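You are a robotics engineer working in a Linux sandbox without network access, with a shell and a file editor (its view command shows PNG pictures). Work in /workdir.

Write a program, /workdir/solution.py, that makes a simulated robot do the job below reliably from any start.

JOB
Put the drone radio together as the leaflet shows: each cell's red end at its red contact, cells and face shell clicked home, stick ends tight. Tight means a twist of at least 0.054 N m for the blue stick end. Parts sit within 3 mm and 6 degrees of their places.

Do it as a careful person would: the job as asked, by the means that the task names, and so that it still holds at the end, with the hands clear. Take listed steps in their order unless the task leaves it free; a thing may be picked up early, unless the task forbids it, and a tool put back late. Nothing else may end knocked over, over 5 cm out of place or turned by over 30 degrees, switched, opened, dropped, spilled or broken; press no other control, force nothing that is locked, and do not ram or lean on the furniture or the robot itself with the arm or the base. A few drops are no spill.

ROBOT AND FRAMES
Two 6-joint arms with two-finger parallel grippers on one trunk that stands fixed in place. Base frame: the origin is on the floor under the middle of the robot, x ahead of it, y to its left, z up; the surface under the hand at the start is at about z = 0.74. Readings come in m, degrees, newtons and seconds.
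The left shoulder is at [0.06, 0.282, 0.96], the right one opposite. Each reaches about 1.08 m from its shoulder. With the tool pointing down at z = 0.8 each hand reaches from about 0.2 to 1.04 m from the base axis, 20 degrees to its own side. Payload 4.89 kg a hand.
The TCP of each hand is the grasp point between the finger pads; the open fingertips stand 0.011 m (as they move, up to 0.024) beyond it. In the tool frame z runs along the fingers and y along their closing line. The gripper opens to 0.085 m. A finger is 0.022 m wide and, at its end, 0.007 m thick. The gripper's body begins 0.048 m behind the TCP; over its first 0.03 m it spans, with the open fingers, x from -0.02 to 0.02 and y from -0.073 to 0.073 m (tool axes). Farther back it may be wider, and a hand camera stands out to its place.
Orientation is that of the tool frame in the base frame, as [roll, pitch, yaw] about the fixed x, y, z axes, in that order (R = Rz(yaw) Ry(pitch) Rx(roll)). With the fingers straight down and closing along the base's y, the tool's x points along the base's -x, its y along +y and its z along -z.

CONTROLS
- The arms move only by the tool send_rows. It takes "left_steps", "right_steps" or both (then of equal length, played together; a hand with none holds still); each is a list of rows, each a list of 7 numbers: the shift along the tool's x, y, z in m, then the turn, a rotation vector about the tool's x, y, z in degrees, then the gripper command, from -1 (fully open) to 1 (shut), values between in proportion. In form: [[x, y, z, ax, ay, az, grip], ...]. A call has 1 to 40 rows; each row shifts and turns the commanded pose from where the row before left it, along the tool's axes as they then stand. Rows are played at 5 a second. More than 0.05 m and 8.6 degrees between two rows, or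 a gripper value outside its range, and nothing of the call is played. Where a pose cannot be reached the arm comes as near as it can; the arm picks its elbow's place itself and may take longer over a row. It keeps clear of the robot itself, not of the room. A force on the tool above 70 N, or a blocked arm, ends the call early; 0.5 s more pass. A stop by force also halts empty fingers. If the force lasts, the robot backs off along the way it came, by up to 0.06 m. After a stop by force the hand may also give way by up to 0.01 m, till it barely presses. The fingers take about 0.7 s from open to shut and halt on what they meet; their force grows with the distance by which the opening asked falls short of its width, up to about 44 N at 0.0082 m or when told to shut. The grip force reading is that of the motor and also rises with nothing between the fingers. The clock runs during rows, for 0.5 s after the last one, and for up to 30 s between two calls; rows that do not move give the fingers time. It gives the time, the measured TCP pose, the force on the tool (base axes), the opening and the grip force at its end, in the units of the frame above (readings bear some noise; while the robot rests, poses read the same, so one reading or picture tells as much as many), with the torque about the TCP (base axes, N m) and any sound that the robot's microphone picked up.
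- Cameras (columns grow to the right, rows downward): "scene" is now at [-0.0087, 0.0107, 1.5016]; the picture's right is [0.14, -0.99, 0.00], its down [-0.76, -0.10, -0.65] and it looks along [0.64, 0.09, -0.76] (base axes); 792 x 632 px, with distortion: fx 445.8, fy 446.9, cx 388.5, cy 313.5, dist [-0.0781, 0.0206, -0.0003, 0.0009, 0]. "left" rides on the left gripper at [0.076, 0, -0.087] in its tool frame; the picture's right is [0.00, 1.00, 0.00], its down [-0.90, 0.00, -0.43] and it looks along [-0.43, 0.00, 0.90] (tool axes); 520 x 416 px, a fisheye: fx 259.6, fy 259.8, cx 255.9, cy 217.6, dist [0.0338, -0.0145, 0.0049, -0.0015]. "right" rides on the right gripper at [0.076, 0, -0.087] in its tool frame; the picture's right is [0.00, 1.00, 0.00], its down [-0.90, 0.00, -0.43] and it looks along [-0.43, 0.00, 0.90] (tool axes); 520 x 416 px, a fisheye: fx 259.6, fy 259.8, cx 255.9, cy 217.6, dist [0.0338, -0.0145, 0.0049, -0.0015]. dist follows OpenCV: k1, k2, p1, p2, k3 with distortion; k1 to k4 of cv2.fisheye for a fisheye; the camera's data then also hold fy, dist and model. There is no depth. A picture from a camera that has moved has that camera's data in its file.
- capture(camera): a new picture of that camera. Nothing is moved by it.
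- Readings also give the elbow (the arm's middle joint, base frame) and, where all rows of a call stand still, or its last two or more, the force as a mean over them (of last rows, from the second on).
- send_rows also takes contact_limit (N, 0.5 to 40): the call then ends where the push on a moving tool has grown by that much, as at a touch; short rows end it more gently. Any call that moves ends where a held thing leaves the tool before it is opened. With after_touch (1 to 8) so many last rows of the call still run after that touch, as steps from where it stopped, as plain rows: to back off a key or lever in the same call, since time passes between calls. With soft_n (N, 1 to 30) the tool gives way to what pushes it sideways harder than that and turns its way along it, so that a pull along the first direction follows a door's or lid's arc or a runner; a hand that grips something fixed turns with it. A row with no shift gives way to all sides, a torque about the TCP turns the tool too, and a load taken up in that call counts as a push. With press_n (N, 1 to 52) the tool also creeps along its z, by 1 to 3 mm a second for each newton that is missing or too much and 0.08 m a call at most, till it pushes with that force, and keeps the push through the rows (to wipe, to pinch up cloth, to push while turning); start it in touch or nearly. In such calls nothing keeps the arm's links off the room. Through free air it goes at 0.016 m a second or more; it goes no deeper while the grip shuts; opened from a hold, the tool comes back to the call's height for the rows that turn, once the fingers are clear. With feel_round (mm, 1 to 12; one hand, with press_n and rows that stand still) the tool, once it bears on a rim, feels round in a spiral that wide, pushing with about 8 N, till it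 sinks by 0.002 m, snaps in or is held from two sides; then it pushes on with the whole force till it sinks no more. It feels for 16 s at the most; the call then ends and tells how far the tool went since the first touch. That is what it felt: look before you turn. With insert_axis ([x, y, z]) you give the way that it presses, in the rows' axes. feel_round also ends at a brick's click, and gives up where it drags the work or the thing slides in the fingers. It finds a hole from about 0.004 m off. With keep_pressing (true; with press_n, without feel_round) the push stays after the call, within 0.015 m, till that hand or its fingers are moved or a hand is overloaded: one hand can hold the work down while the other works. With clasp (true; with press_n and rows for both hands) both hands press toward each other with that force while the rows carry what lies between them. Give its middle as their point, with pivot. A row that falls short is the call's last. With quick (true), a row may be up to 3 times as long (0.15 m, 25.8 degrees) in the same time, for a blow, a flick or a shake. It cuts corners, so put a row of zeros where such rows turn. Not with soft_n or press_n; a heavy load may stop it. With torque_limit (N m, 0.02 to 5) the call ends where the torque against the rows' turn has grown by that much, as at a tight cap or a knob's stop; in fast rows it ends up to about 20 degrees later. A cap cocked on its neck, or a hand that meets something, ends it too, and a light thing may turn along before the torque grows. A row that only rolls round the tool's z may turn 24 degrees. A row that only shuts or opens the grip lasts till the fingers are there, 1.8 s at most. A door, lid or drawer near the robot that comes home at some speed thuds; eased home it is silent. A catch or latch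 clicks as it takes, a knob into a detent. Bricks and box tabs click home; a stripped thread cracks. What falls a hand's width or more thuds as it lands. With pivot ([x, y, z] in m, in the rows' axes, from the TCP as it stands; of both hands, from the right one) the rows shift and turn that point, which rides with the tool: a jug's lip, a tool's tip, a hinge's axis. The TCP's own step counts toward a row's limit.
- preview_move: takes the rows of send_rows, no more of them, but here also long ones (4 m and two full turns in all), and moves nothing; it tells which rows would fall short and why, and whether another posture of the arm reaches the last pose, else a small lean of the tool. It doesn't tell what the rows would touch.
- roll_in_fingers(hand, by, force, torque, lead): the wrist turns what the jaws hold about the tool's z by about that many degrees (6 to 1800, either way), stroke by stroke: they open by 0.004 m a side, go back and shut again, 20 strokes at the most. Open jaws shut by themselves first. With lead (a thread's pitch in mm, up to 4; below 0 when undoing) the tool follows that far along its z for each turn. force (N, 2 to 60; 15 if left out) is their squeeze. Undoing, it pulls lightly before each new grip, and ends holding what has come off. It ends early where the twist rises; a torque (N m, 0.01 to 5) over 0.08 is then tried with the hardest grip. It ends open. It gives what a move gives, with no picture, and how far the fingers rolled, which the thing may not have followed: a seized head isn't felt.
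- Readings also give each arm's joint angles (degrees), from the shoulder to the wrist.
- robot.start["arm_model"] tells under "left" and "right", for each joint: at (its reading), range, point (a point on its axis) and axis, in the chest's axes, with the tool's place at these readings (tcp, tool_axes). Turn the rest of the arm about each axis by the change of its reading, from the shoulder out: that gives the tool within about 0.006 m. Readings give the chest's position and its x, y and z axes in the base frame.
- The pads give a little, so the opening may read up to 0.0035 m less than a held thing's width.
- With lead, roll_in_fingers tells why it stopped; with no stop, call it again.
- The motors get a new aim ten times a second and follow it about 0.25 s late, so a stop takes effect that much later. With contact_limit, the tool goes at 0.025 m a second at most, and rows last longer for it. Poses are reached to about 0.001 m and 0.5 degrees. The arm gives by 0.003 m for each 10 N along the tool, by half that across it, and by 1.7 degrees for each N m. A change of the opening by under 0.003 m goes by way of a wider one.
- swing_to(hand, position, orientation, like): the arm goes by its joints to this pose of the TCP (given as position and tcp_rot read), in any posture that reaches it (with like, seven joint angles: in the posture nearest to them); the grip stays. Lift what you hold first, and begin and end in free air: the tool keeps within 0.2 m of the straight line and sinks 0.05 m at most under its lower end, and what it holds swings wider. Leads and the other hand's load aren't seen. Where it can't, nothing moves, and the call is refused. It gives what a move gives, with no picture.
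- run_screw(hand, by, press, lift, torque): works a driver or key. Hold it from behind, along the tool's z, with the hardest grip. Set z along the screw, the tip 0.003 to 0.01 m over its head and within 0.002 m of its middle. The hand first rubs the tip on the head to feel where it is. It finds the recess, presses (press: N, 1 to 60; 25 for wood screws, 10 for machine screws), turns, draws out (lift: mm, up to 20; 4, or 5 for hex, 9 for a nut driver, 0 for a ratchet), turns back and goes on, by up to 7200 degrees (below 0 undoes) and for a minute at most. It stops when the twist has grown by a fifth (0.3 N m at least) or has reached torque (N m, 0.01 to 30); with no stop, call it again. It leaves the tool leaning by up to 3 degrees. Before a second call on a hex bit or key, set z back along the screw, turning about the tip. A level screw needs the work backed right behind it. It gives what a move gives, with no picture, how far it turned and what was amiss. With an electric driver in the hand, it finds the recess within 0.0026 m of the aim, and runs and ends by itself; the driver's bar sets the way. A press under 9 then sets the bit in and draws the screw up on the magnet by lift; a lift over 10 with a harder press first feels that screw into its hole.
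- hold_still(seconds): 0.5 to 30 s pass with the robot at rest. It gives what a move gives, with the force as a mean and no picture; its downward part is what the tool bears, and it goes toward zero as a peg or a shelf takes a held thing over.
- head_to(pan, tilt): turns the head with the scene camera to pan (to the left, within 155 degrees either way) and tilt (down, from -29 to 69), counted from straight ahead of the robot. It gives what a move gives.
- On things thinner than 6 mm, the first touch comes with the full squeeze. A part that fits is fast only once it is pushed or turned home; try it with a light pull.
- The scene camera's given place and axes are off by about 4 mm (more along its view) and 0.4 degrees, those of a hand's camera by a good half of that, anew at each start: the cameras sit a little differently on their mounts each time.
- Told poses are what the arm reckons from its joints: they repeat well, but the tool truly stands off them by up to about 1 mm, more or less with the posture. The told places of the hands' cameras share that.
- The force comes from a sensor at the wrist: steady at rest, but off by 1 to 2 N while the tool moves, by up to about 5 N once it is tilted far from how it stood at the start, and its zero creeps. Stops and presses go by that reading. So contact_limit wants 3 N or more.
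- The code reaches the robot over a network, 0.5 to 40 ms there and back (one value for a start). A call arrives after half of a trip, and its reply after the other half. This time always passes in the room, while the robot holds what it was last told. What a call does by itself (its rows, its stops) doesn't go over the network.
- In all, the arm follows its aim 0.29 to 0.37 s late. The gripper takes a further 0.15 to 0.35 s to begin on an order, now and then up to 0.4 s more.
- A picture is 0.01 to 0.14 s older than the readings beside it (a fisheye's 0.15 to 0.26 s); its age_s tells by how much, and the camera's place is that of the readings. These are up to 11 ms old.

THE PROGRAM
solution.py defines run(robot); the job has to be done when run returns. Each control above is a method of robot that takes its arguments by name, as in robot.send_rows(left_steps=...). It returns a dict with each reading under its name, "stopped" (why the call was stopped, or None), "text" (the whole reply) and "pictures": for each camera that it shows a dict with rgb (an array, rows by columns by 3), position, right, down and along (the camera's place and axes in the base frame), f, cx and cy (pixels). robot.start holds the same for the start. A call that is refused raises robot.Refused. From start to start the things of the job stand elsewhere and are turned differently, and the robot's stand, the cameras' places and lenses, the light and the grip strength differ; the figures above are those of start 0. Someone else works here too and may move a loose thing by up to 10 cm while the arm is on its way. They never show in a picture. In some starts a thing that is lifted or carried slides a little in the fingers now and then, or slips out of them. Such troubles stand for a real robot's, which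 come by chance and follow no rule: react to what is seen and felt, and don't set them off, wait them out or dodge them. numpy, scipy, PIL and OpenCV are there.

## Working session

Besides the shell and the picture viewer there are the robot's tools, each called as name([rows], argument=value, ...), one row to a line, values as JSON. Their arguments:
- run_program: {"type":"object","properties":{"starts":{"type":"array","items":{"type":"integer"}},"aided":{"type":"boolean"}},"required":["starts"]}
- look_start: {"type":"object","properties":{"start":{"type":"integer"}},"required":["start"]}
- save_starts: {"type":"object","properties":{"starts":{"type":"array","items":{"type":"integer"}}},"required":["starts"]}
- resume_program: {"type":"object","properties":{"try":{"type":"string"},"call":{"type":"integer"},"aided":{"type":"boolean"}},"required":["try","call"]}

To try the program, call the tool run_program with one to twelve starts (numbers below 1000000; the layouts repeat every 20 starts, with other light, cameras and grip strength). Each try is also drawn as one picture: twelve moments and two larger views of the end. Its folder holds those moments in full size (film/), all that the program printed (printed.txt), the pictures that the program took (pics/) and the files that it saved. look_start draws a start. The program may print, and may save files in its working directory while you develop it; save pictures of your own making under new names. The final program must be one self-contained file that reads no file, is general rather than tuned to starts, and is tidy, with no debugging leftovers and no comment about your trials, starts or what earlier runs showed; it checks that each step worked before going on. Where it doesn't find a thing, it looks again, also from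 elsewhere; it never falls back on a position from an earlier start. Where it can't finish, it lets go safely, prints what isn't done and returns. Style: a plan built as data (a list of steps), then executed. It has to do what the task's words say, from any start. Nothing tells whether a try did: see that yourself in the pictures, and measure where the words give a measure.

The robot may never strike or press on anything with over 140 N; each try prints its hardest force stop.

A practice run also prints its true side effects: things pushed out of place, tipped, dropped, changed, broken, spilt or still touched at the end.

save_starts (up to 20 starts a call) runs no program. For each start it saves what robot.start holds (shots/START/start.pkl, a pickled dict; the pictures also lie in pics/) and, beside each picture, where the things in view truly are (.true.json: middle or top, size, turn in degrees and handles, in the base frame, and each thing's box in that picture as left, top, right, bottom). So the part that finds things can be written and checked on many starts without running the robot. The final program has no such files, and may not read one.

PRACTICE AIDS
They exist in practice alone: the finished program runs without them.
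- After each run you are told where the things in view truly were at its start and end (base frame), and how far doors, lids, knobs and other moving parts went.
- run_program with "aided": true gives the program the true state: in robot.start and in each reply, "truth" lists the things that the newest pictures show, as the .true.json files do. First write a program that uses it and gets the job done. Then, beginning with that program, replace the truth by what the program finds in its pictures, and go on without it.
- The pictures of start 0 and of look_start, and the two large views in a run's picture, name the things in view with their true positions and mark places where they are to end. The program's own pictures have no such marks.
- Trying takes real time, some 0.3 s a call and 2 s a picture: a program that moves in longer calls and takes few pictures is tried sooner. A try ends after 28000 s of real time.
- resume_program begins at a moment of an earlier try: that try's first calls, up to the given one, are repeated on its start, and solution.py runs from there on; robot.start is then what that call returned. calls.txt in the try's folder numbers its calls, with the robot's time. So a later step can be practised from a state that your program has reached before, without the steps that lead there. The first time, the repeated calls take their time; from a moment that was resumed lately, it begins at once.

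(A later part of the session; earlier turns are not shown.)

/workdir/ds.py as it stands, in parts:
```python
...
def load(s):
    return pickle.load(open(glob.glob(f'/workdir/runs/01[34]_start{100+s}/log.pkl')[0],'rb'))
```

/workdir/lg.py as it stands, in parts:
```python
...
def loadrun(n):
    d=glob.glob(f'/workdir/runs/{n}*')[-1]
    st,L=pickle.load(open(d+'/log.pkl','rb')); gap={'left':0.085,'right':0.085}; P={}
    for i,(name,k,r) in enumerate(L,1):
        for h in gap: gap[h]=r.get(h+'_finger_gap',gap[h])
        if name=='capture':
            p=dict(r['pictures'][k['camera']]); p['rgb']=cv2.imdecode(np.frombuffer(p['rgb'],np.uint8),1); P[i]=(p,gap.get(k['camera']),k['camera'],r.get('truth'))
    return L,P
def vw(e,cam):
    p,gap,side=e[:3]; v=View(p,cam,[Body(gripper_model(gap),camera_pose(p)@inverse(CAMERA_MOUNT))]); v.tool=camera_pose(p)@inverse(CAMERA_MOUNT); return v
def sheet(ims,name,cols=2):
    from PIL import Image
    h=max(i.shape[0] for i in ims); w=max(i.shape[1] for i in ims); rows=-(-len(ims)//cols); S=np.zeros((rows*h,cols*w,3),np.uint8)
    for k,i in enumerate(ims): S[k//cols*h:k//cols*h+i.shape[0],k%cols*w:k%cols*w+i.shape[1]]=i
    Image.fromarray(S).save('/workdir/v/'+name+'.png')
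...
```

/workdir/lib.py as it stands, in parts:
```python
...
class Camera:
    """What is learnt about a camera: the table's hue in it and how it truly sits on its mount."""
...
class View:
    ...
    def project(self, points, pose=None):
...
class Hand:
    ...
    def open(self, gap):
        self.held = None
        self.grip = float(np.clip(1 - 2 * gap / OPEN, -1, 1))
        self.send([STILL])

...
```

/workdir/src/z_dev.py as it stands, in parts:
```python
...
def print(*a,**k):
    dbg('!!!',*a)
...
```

run_program(starts=[126,129,131], aided=true)

```text
start 126: the program ran to its end; ended at 249 s after 117 calls; force stops 0; side effects: none; picture: runs/023_start126/film.png
truly, at the start (base frame, m): radio back shell middle [0.729, 0.092, 0.751], turned 8.0 degrees; stick gimbal middle [0.547, -0.089, 0.762], turned -13.0 degrees; stick gimbal middle [0.759, -0.032, 0.762], turned -179.0 degrees; lithium cell middle [0.561, 0.2, 0.749], turned -48.0 degrees; lithium cell middle [0.548, -0.008, 0.757], turned -90.0 degrees; radio face shell middle [0.748, 0.368, 0.757], turned 76.0 degrees; blue stick end middle [0.647, -0.058, 0.749], turned -101.0 degrees; blue stick end middle [0.617, -0.136, 0.749], turned -79.0 degrees; red plug middle [0.67, -0.272, 0.746], turned 180.0 degrees; green plug middle [0.56, -0.28, 0.746], turned 180.0 degrees; blue plug middle [0.615, -0.317, 0.746], turned 180.0 degrees; yellow plug middle [0.725, -0.33, 0.746], turned 180.0 degrees; peg block middle [0.72, -0.135, 0.747], turned -90.0 degrees; cell rest middle [0.547, 0.044, 0.749], turned -90.0 degrees; purple spacer middle [0.638, 0.511, 0.763], turned -90.0 degrees
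truly, at the end (base frame, m): radio back shell middle [0.729, 0.092, 0.751], turned 8.0 degrees; stick gimbal middle [0.574, -0.086, 0.762], turned 44.0 degrees; stick gimbal middle [0.726, -0.062, 0.762], turned -121.0 degrees; lithium cell middle [0.561, 0.2, 0.749], turned -48.0 degrees; lithium cell middle [0.548, -0.008, 0.757], turned -90.0 degrees; radio face shell middle [0.748, 0.368, 0.757], turned 76.0 degrees; blue stick end middle [0.656, -0.053, 0.749], turned -37.0 degrees; blue stick end middle [0.645, -0.13, 0.747], turned -72.0 degrees; cell rest middle [0.547, 0.044, 0.749], turned -90.0 degrees; peg block middle [0.72, -0.135, 0.747], turned -90.0 degrees; green plug middle [0.56, -0.28, 0.746], turned 180.0 degrees; red plug middle [0.67, -0.272, 0.746], turned 180.0 degrees; blue plug middle [0.615, -0.317, 0.746], turned 180.0 degrees; yellow plug middle [0.725, -0.33, 0.746], turned 180.0 degrees; radio leaflet middle [0.992, 0.056, 0.873], turned -100.0 degrees

start 129: the program ran to its end; ended at 257 s after 117 calls; force stops 0; side effects: none; picture: runs/023_start129/film.png
truly, at the start (base frame, m): radio back shell middle [0.617, 0.132, 0.751], turned -101.0 degrees; stick gimbal middle [0.623, -0.135, 0.762], turned -160.0 degrees; stick gimbal middle [0.721, -0.018, 0.762], turned 99.0 degrees; lithium cell middle [0.449, 0.224, 0.751], turned 41.0 degrees; lithium cell middle [0.467, -0.001, 0.749], turned -151.0 degrees; radio face shell middle [0.601, 0.395, 0.757], turned 123.0 degrees; blue stick end middle [0.629, 0.005, 0.749], turned 174.0 degrees; blue stick end middle [0.668, -0.076, 0.749], turned 21.0 degrees; red plug middle [0.57, -0.172, 0.746], turned 180.0 degrees; cell rest middle [0.485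, 0.18, 0.749], turned -90.0 degrees; blue plug middle [0.515, -0.217, 0.746], turned 180.0 degrees; green plug middle [0.46, -0.18, 0.746], turned 180.0 degrees; yellow plug middle [0.625, -0.23, 0.746], turned 180.0 degrees; peg block middle [0.62, -0.035, 0.747], turned -90.0 degrees; radio leaflet middle [0.907, 0.104, 0.873], turned -90.0 degrees; purple spacer middle [0.638, 0.611, 0.763], turned -90.0 degrees
truly, at the end (base frame, m): radio back shell middle [0.617, 0.132, 0.751], turned -101.0 degrees; stick gimbal middle [0.627, -0.139, 0.762], turned -179.0 degrees; stick gimbal middle [0.5, -0.088, 0.76], turned 81.0 degrees; lithium cell middle [0.449, 0.224, 0.751], turned 41.0 degrees; lithium cell middle [0.467, -0.001, 0.749], turned -151.0 degrees; radio face shell middle [0.601, 0.395, 0.757], turned 123.0 degrees; blue stick end middle [0.614, 0.02, 0.747], turned 114.0 degrees; blue stick end middle [0.51, -0.046, 0.747], turned -151.0 degrees; red plug middle [0.57, -0.172, 0.746], turned 180.0 degrees; yellow plug middle [0.625, -0.23, 0.746], turned 180.0 degrees; peg block middle [0.62, -0.035, 0.747], turned -90.0 degrees; blue plug middle [0.515, -0.217, 0.746], turned 180.0 degrees; green plug middle [0.46, -0.18, 0.746], turned 180.0 degrees; cell rest middle [0.485, 0.18, 0.749], turned -90.0 degrees; radio leaflet middle [0.907, 0.104, 0.873], turned -90.0 degrees; wiring chart middle [0.94, -0.4, 0.923], turned -90.0 degrees

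start 131: the program ran to its end; ended at 226 s after 103 calls; force stops 0; side effects: none; picture: runs/023_start131/film.png
truly, at the start (base frame, m): radio back shell middle [0.722, 0.121, 0.751], turned 8.0 degrees; stick gimbal middle [0.57, -0.138, 0.762], turned -85.0 degrees; stick gimbal middle [0.694, -0.16, 0.762], turned -153.0 degrees; lithium cell middle [0.536, 0.292, 0.749], turned -71.0 degrees; lithium cell middle [0.583, 0.181, 0.749], turned 86.0 degrees; radio face shell middle [0.71, 0.364, 0.757], turned 115.0 degrees; blue stick end middle [0.723, -0.007, 0.749], turned -154.0 degrees; blue stick end middle [0.792, -0.027, 0.749], turned -88.0 degrees; green plug middle [0.51, -0.23, 0.746], turned 180.0 degrees; red plug middle [0.62, -0.222, 0.746], turned 180.0 degrees; peg block middle [0.67, -0.085, 0.747], turned -90.0 degrees; blue plug middle [0.565, -0.267, 0.746], turned 180.0 degrees; purple spacer middle [0.688, 0.561, 0.763], turned -90.0 degrees; purple spacer middle [0.738, 0.561, 0.763], turned -90.0 degrees; purple spacer middle [0.638, 0.561, 0.763], turned -90.0 degrees; purple spacer middle [0.588, 0.561, 0.763], turned -90.0 degrees
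truly, at the end (base frame, m): radio back shell middle [0.722, 0.121, 0.751], turned 8.0 degrees; stick gimbal middle [0.57, -0.138, 0.762], turned -85.0 degrees; stick gimbal middle [0.649, -0.131, 0.762], turned -154.0 degrees; lithium cell middle [0.536, 0.292, 0.749], turned -71.0 degrees; lithium cell middle [0.583, 0.181, 0.749], turned 86.0 degrees; radio face shell middle [0.71, 0.364, 0.757], turned 115.0 degrees; blue stick end middle [0.726, 0.008, 0.749], turned 29.0 degrees; blue stick end middle [0.697, -0.025, 0.749], turned -108.0 degrees; peg block middle [0.67, -0.085, 0.747], turned -90.0 degrees; red plug middle [0.62, -0.222, 0.746], turned 180.0 degrees; yellow plug middle [0.675, -0.28, 0.746], turned 180.0 degrees; blue plug middle [0.565, -0.267, 0.746], turned 180.0 degrees; green plug middle [0.51, -0.23, 0.746], turned 180.0 degrees; cell rest middle [0.535, 0.13, 0.749], turned -90.0 degrees; radio leaflet middle [0.951, 0.11, 0.873], turned -84.0 degrees
```

```bash
cd /workdir; for s in 126 129 131; do grep 'DROP\|LANDED\|!!!' runs/023_start$s/out.txt | sed "s/'name': //; s/'size.*'yaw'/yaw/" | cut -c1-170; done
cat > /tmp/v1.py <<'EOF'
from lg import *
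ims=[]
for s in (126,129,131):
    L,P=loadrun(f'023_start{s}'); ids=sorted(P); cam=Camera(); V={i:vw(P[i],cam) for i in ids}
    txt=open(f'runs/023_start{s}/out.txt').read().split('\n')
    for n,l in enumerate(txt):
        if 'LANDED' in l:
            t=eval(l.split('LANDED')[1]); caps=[int(x.split()[0][1:]) for x in txt[n:] if ' capture ' in x][:4]
            if t['tilt']<20: continue
            for i in caps:
                v=V[i]; c=np.round(v.project(np.array(t['centre']))).astype(int); h=26 if 'end' in t['name'] else 65
                im=np.clip(v.image,0,255).astype(np.uint8); im=cv2.copyMakeBorder(im,h,h,h,h,0)[c[1]:c[1]+2*h,c[0]:c[0]+2*h]
                ims.append(gam(cv2.resize(im,(220,220),interpolation=cv2.INTER_CUBIC),0.8))
sheet(ims,'drop',4)
EOF
PYTHONPATH=. python /tmp/v1.py
```

```text
   DROP stick end 25 [637.7, -65.1, 807.5] [26.5, 22.6, -10.9]
   LANDED {'blue stick end', 'centre': [0.656, -0.053, 0.749], yaw: -37.0, 'tilt': 180, 'foot_top_z': [0.74, 0.758]}
   DROP stick end 25 [601.7, -137.4, 808.2] [29.3, 22.2, -12.2]
   LANDED {'blue stick end', 'centre': [0.645, -0.13, 0.747], yaw: -72.0, 'tilt': 86, 'foot_top_z': [0.737, 0.757]}
   DROP gimbal 25 [737.1, -48.0, 808.2] [59.0, 13.0, -21.0]
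   LANDED {'stick gimbal', 'centre': [0.726, -0.062, 0.762], yaw: -121.0, 'tilt': 0, 'foot_top_z': [0.74, 0.785]}
   DROP gimbal 0 [563.5, -96.0, 804.6] [133.9, 0.4, 0.3]
   LANDED {'stick gimbal', 'centre': [0.574, -0.086, 0.762], yaw: 44.0, 'tilt': 0, 'foot_top_z': [0.74, 0.785]}
   DROP stick end 0 [563.7, 0.4, 804.7] [-53.9, 0.2, -0.1]
   LANDED {'blue stick end', 'centre': [0.614, 0.02, 0.747], yaw: 114.0, 'tilt': 86, 'foot_top_z': [0.737, 0.757]}
   DROP stick end 25 [552.9, -70.0, 808.0] [-9.7, 25.0, 4.1]
   LANDED {'blue stick end', 'centre': [0.51, -0.046, 0.747], yaw: -151.0, 'tilt': 86, 'foot_top_z': [0.737, 0.757]}
   DROP gimbal 25 [538.8, -93.9, 809.3] [-9.2, 24.9, 3.5]
   LANDED {'stick gimbal', 'centre': [0.5, -0.088, 0.76], yaw: 81.0, 'tilt': 90, 'foot_top_z': [0.74, 0.78]}
   DROP gimbal 0 [623.5, -131.8, 805.2] [1.0, -0.1, 0.1]
   LANDED {'stick gimbal', 'centre': [0.627, -0.139, 0.762], yaw: -179.0, 'tilt': 0, 'foot_top_z': [0.74, 0.785]}
   DROP stick end 25 [709.0, -5.9, 808.5] [28.6, 22.1, -11.8]
   LANDED {'blue stick end', 'centre': [0.726, 0.008, 0.749], yaw: 29.0, 'tilt': 180, 'foot_top_z': [0.74, 0.758]}
   DROP stick end 0 [696.1, -23.8, 804.8] [-27.2, -0.0, 0.1]
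   LANDED {'blue stick end', 'centre': [0.697, -0.025, 0.749], yaw: -108.0, 'tilt': 0, 'foot_top_z': [0.74, 0.758]}
   DROP gimbal 25 [687.3, -150.0, 805.8] [-11.2, 10.3, 8.7]
   !!! the left arm fell short
   DROP gimbal 40 [673.1, -142.1, 806.5] [76.5, 17.6, 5.0]
   !!! the left arm fell shortTraceback (most recent call last):
  File "/tmp/v1.py", line 1, in <module>
    from lg import *
  File "/workdir/lg.py", line 1, in <module>
    from dv import *
  File "/workdir/dv.py", line 1, in <module>
    from lib import *
  File "/workdir/lib.py", line 10, in <module>
    import cv2
ModuleNotFoundError: No module named 'cv2'
```

View /workdir/v/drop.png

```text
The path /workdir/v/drop.png does not exist. Please provide a valid path.
```

```bash
cd /workdir; echo $PYTHONPATH; PYTHONPATH=.:$PYTHONPATH python /tmp/v1.py; grep -v '^   T' runs/023_start131/out.txt | grep -B3 -A4 'DROP gimbal' | cut -c1-220
```

```text
#80 t177 feel<pick<experiment [13,4] l p[694.0,-158.4,771.6] r[180.0,-0.3,-152.3] F[0.26,-0.27,-0.71] Tz0.0 g54.4/0 
#81 t179 open<shut<pick [1] l p[694.0,-158.4,771.7] r[179.9,-0.3,-152.3] F[0.19,-0.12,-0.53] Tz-0.01 g39.9/42 
#82 t184 move<travel<go [19] l p[693.2,-154.8,836.7] r[173.3,-12.0,170.0] F[0.2,-0.3,-1.9] Tz0.01 g39.9/41 left hand out of reach,approached as far as the arm can: row 11 (row 11: joint 3 at its end (1 is at the shoulder
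   DROP gimbal 25 [687.3, -150.0, 805.8] [-11.2, 10.3, 8.7]
#83 t186 open<experiment<run [1] l p[693.2,-154.7,836.9] r[173.3,-12.0,170.1] F[0.32,-0.25,-1.69] Tz0.01 g85.2/0 
#84 t188 experiment<run<<module> [8] l p[693.2,-154.7,836.9] r[173.3,-12.0,170.1] F[0.26,-0.12,-1.67] Tz0.01 g85.2/0 
#85 t192 move<experiment<run [13] l p[674.0,-156.2,871.4] r[-176.6,14.1,-151.6] F[-0.15,0.03,-1.2] Tz-0.06 g85.2/0 
   !!! the left arm fell short
--
#98 t213 feel<pick<experiment [13,4] l p[685.6,-148.6,771.6] r[-179.9,-0.1,170.5] F[-0.15,-0.18,-0.6] Tz0.0 g54.4/0 
#99 t215 open<shut<pick [1] l p[685.6,-148.6,771.8] r[-179.9,-0.1,170.5] F[-0.32,-0.13,-0.5] Tz0.0 g39.9/42 
#100 t219 move<travel<go [13] l p[683.2,-144.8,836.6] r[179.2,-18.4,167.5] F[0.4,-0.3,-1.5] Tz0.01 g39.9/41 left hand out of reach,approached as far as the arm can: row 7 (row 7: joint 3 at its end (1 is at the shoulder)
   DROP gimbal 40 [673.1, -142.1, 806.5] [76.5, 17.6, 5.0]
#101 t221 open<experiment<run [1] l p[683.2,-144.8,836.4] r[179.2,-18.4,167.5] F[0.47,-0.21,-1.42] Tz0.01 g85.2/0 
#102 t223 experiment<run<<module> [8] l p[683.2,-144.8,836.4] r[179.2,-18.4,167.5] F[0.54,-0.21,-1.31] Tz0.02 g85.2/0 
#103 t226 move<experiment<run [12] l p[658.7,-141.1,867.6] r[-174.5,21.0,-175.6] F[0.06,-0.07,-0.49] Tz-0.09 g85.2/0 
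   !!! the left arm fell short
```

View /workdir/v/drop.png

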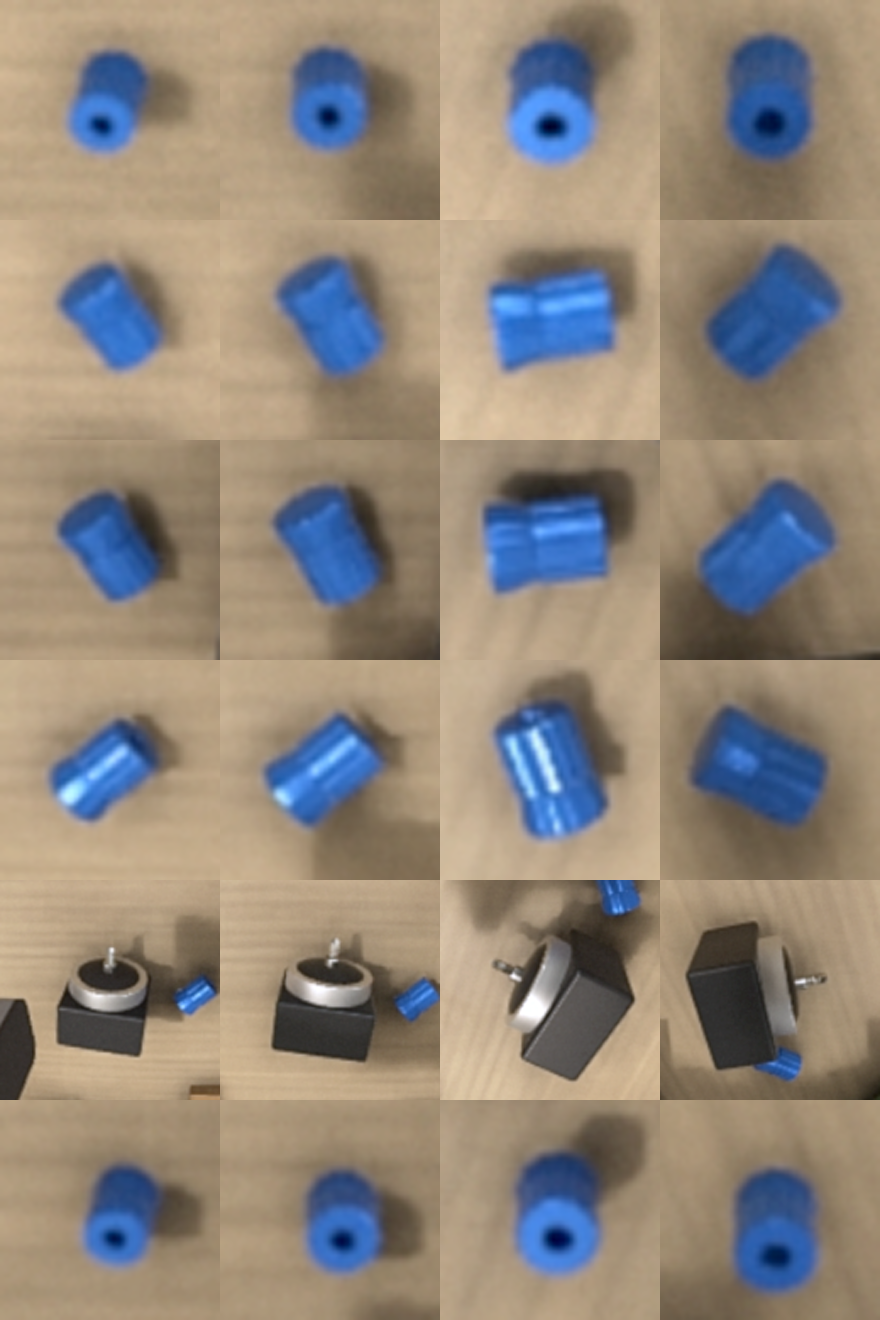

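```bash
cd /workdir; cat > /tmp/a.py <<'EOF'
import pickle,numpy as np
np.set_printoptions(precision=4,suppress=True)
st,L=pickle.load(open('runs/023_start131/log.pkl','rb'))
for s in ('left','right'):
    m=st['arm_model'][s]
    for k,v in m.items():
        if k=='joints':
            for j in v: print(j)
        else: print(k,v)
print(L[81][2]['text'][-900:])
EOF
python /tmp/a.py
```

```text
at [-5.49, 21.17, 0.0, 85.18, 106.3, 90.06, -5.47]
range [[-170.0, 170.0], [-95.0, 112.0], [0.0, 0.0], [2.0, 164.0], [-66.0, 273.0], [-170.0, 170.0], [-175.0, 175.0]]
point [[0.06, 0.42, 0.0], [0.0732, 0.2826, 0.0], [0.0732, 0.2826, 0.0], [0.2135, 0.4277, 0.3963], [0.5879, 0.4637, 0.2859], [0.6, 0.3373, 0.2859], [0.6994, 0.3469, 0.1858]]
axis [[0.0, 0.0, -1.0], [-0.0956, 0.9954, 0.0], [0.0, 0.0, 0.0], [-0.0956, 0.9954, 0.0], [0.0956, -0.9954, 0.0], [0.9954, 0.0956, -0.001], [0.0011, -0.0009, 1.0]]
slides [False, False, False, False, False, False, False]
tcp [0.6993, 0.347, 0.0438]
tool_axes [[-1.0, -0.0004, 0.0011], [-0.0004, 1.0, 0.0009], [-0.0011, 0.0009, -1.0]]
at [17.25, 9.74, 0.0, 95.61, 105.35, 89.99, 17.25]
range [[-170.0, 170.0], [-95.0, 112.0], [0.0, 0.0], [2.0, 164.0], [-66.0, 273.0], [-170.0, 170.0], [-175.0, 175.0]]
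point [[0.06, -0.42, 0.0], [0.0191, -0.2882, 0.0], [0.0191, -0.2882, 0.0], [0.1266, -0.392, 0.4189], [0.4876, -0.2799, 0.3151], [0.4499, -0.1586, 0.3151], [0.5454, -0.129, 0.2152]]
axis [[0.0, 0.0, 1.0], [-0.2965, 0.955, 0.0], [0.0, 0.0, 0.0], [-0.2965, 0.955, 0.0], [0.2965, -0.955, 0.0], [-0.955, -0.2965, 0.0], [0.0, 0.0001, -1.0]]
slides [False, False, False, False, False, False, False]
tcp [0.5454, -0.1289, 0.0731]
tool_axes [[-1.0, 0.0, 0.0], [0.0, 1.0, 0.0001], [0.0, 0.0001, -1.0]]
]
left_tcp_rot: [173.3, -12.0, 170.0]
left_contact_force: [0.2, -0.3, -1.9]
left_ft_torque: [0.07, 0.06, 0.01]
left_finger_gap: 0.0399
left_grasp_force: 40.8
left_joint angles: [33.6, 79.7, 0.0, 1.5, 67.5, 91.4, 23.1]
left_elbow: [0.404, 0.1832, 1.036]
left hand out of reach, approached as far as the arm can: row 11 (row 11: joint 3 at its end (1 is at the shoulder); short by 0.001 m and 5.0 degrees)
right_position: [0.3496, -0.52, 1.0796]
right_tcp_rot: [180.0, 0.0, 180.0]
right_contact_force: [0.1, -0.7, -0.7]
right_ft_torque: [0.11, 0.02, 0.0]
right_finger_gap: 0.0852
right_grasp_force: 0.0
right_joint angles: [-44.9, -30.6, 0.0, 121.2, 90.6, 90.0, -44.9]
right_elbow: [-0.0881, -0.262, 1.3261]
left joints allow a turn about the tool's z of: [190.0, -150.0]
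chest position: [0.0002, -0.0, 0.9599]
chest axes: [[1.0, 0.0, 0.0], [0.0, 1.0, 0.0], [0.0, 0.0, 1.0]]
head pan, tilt: [8.1, 38.8]
```

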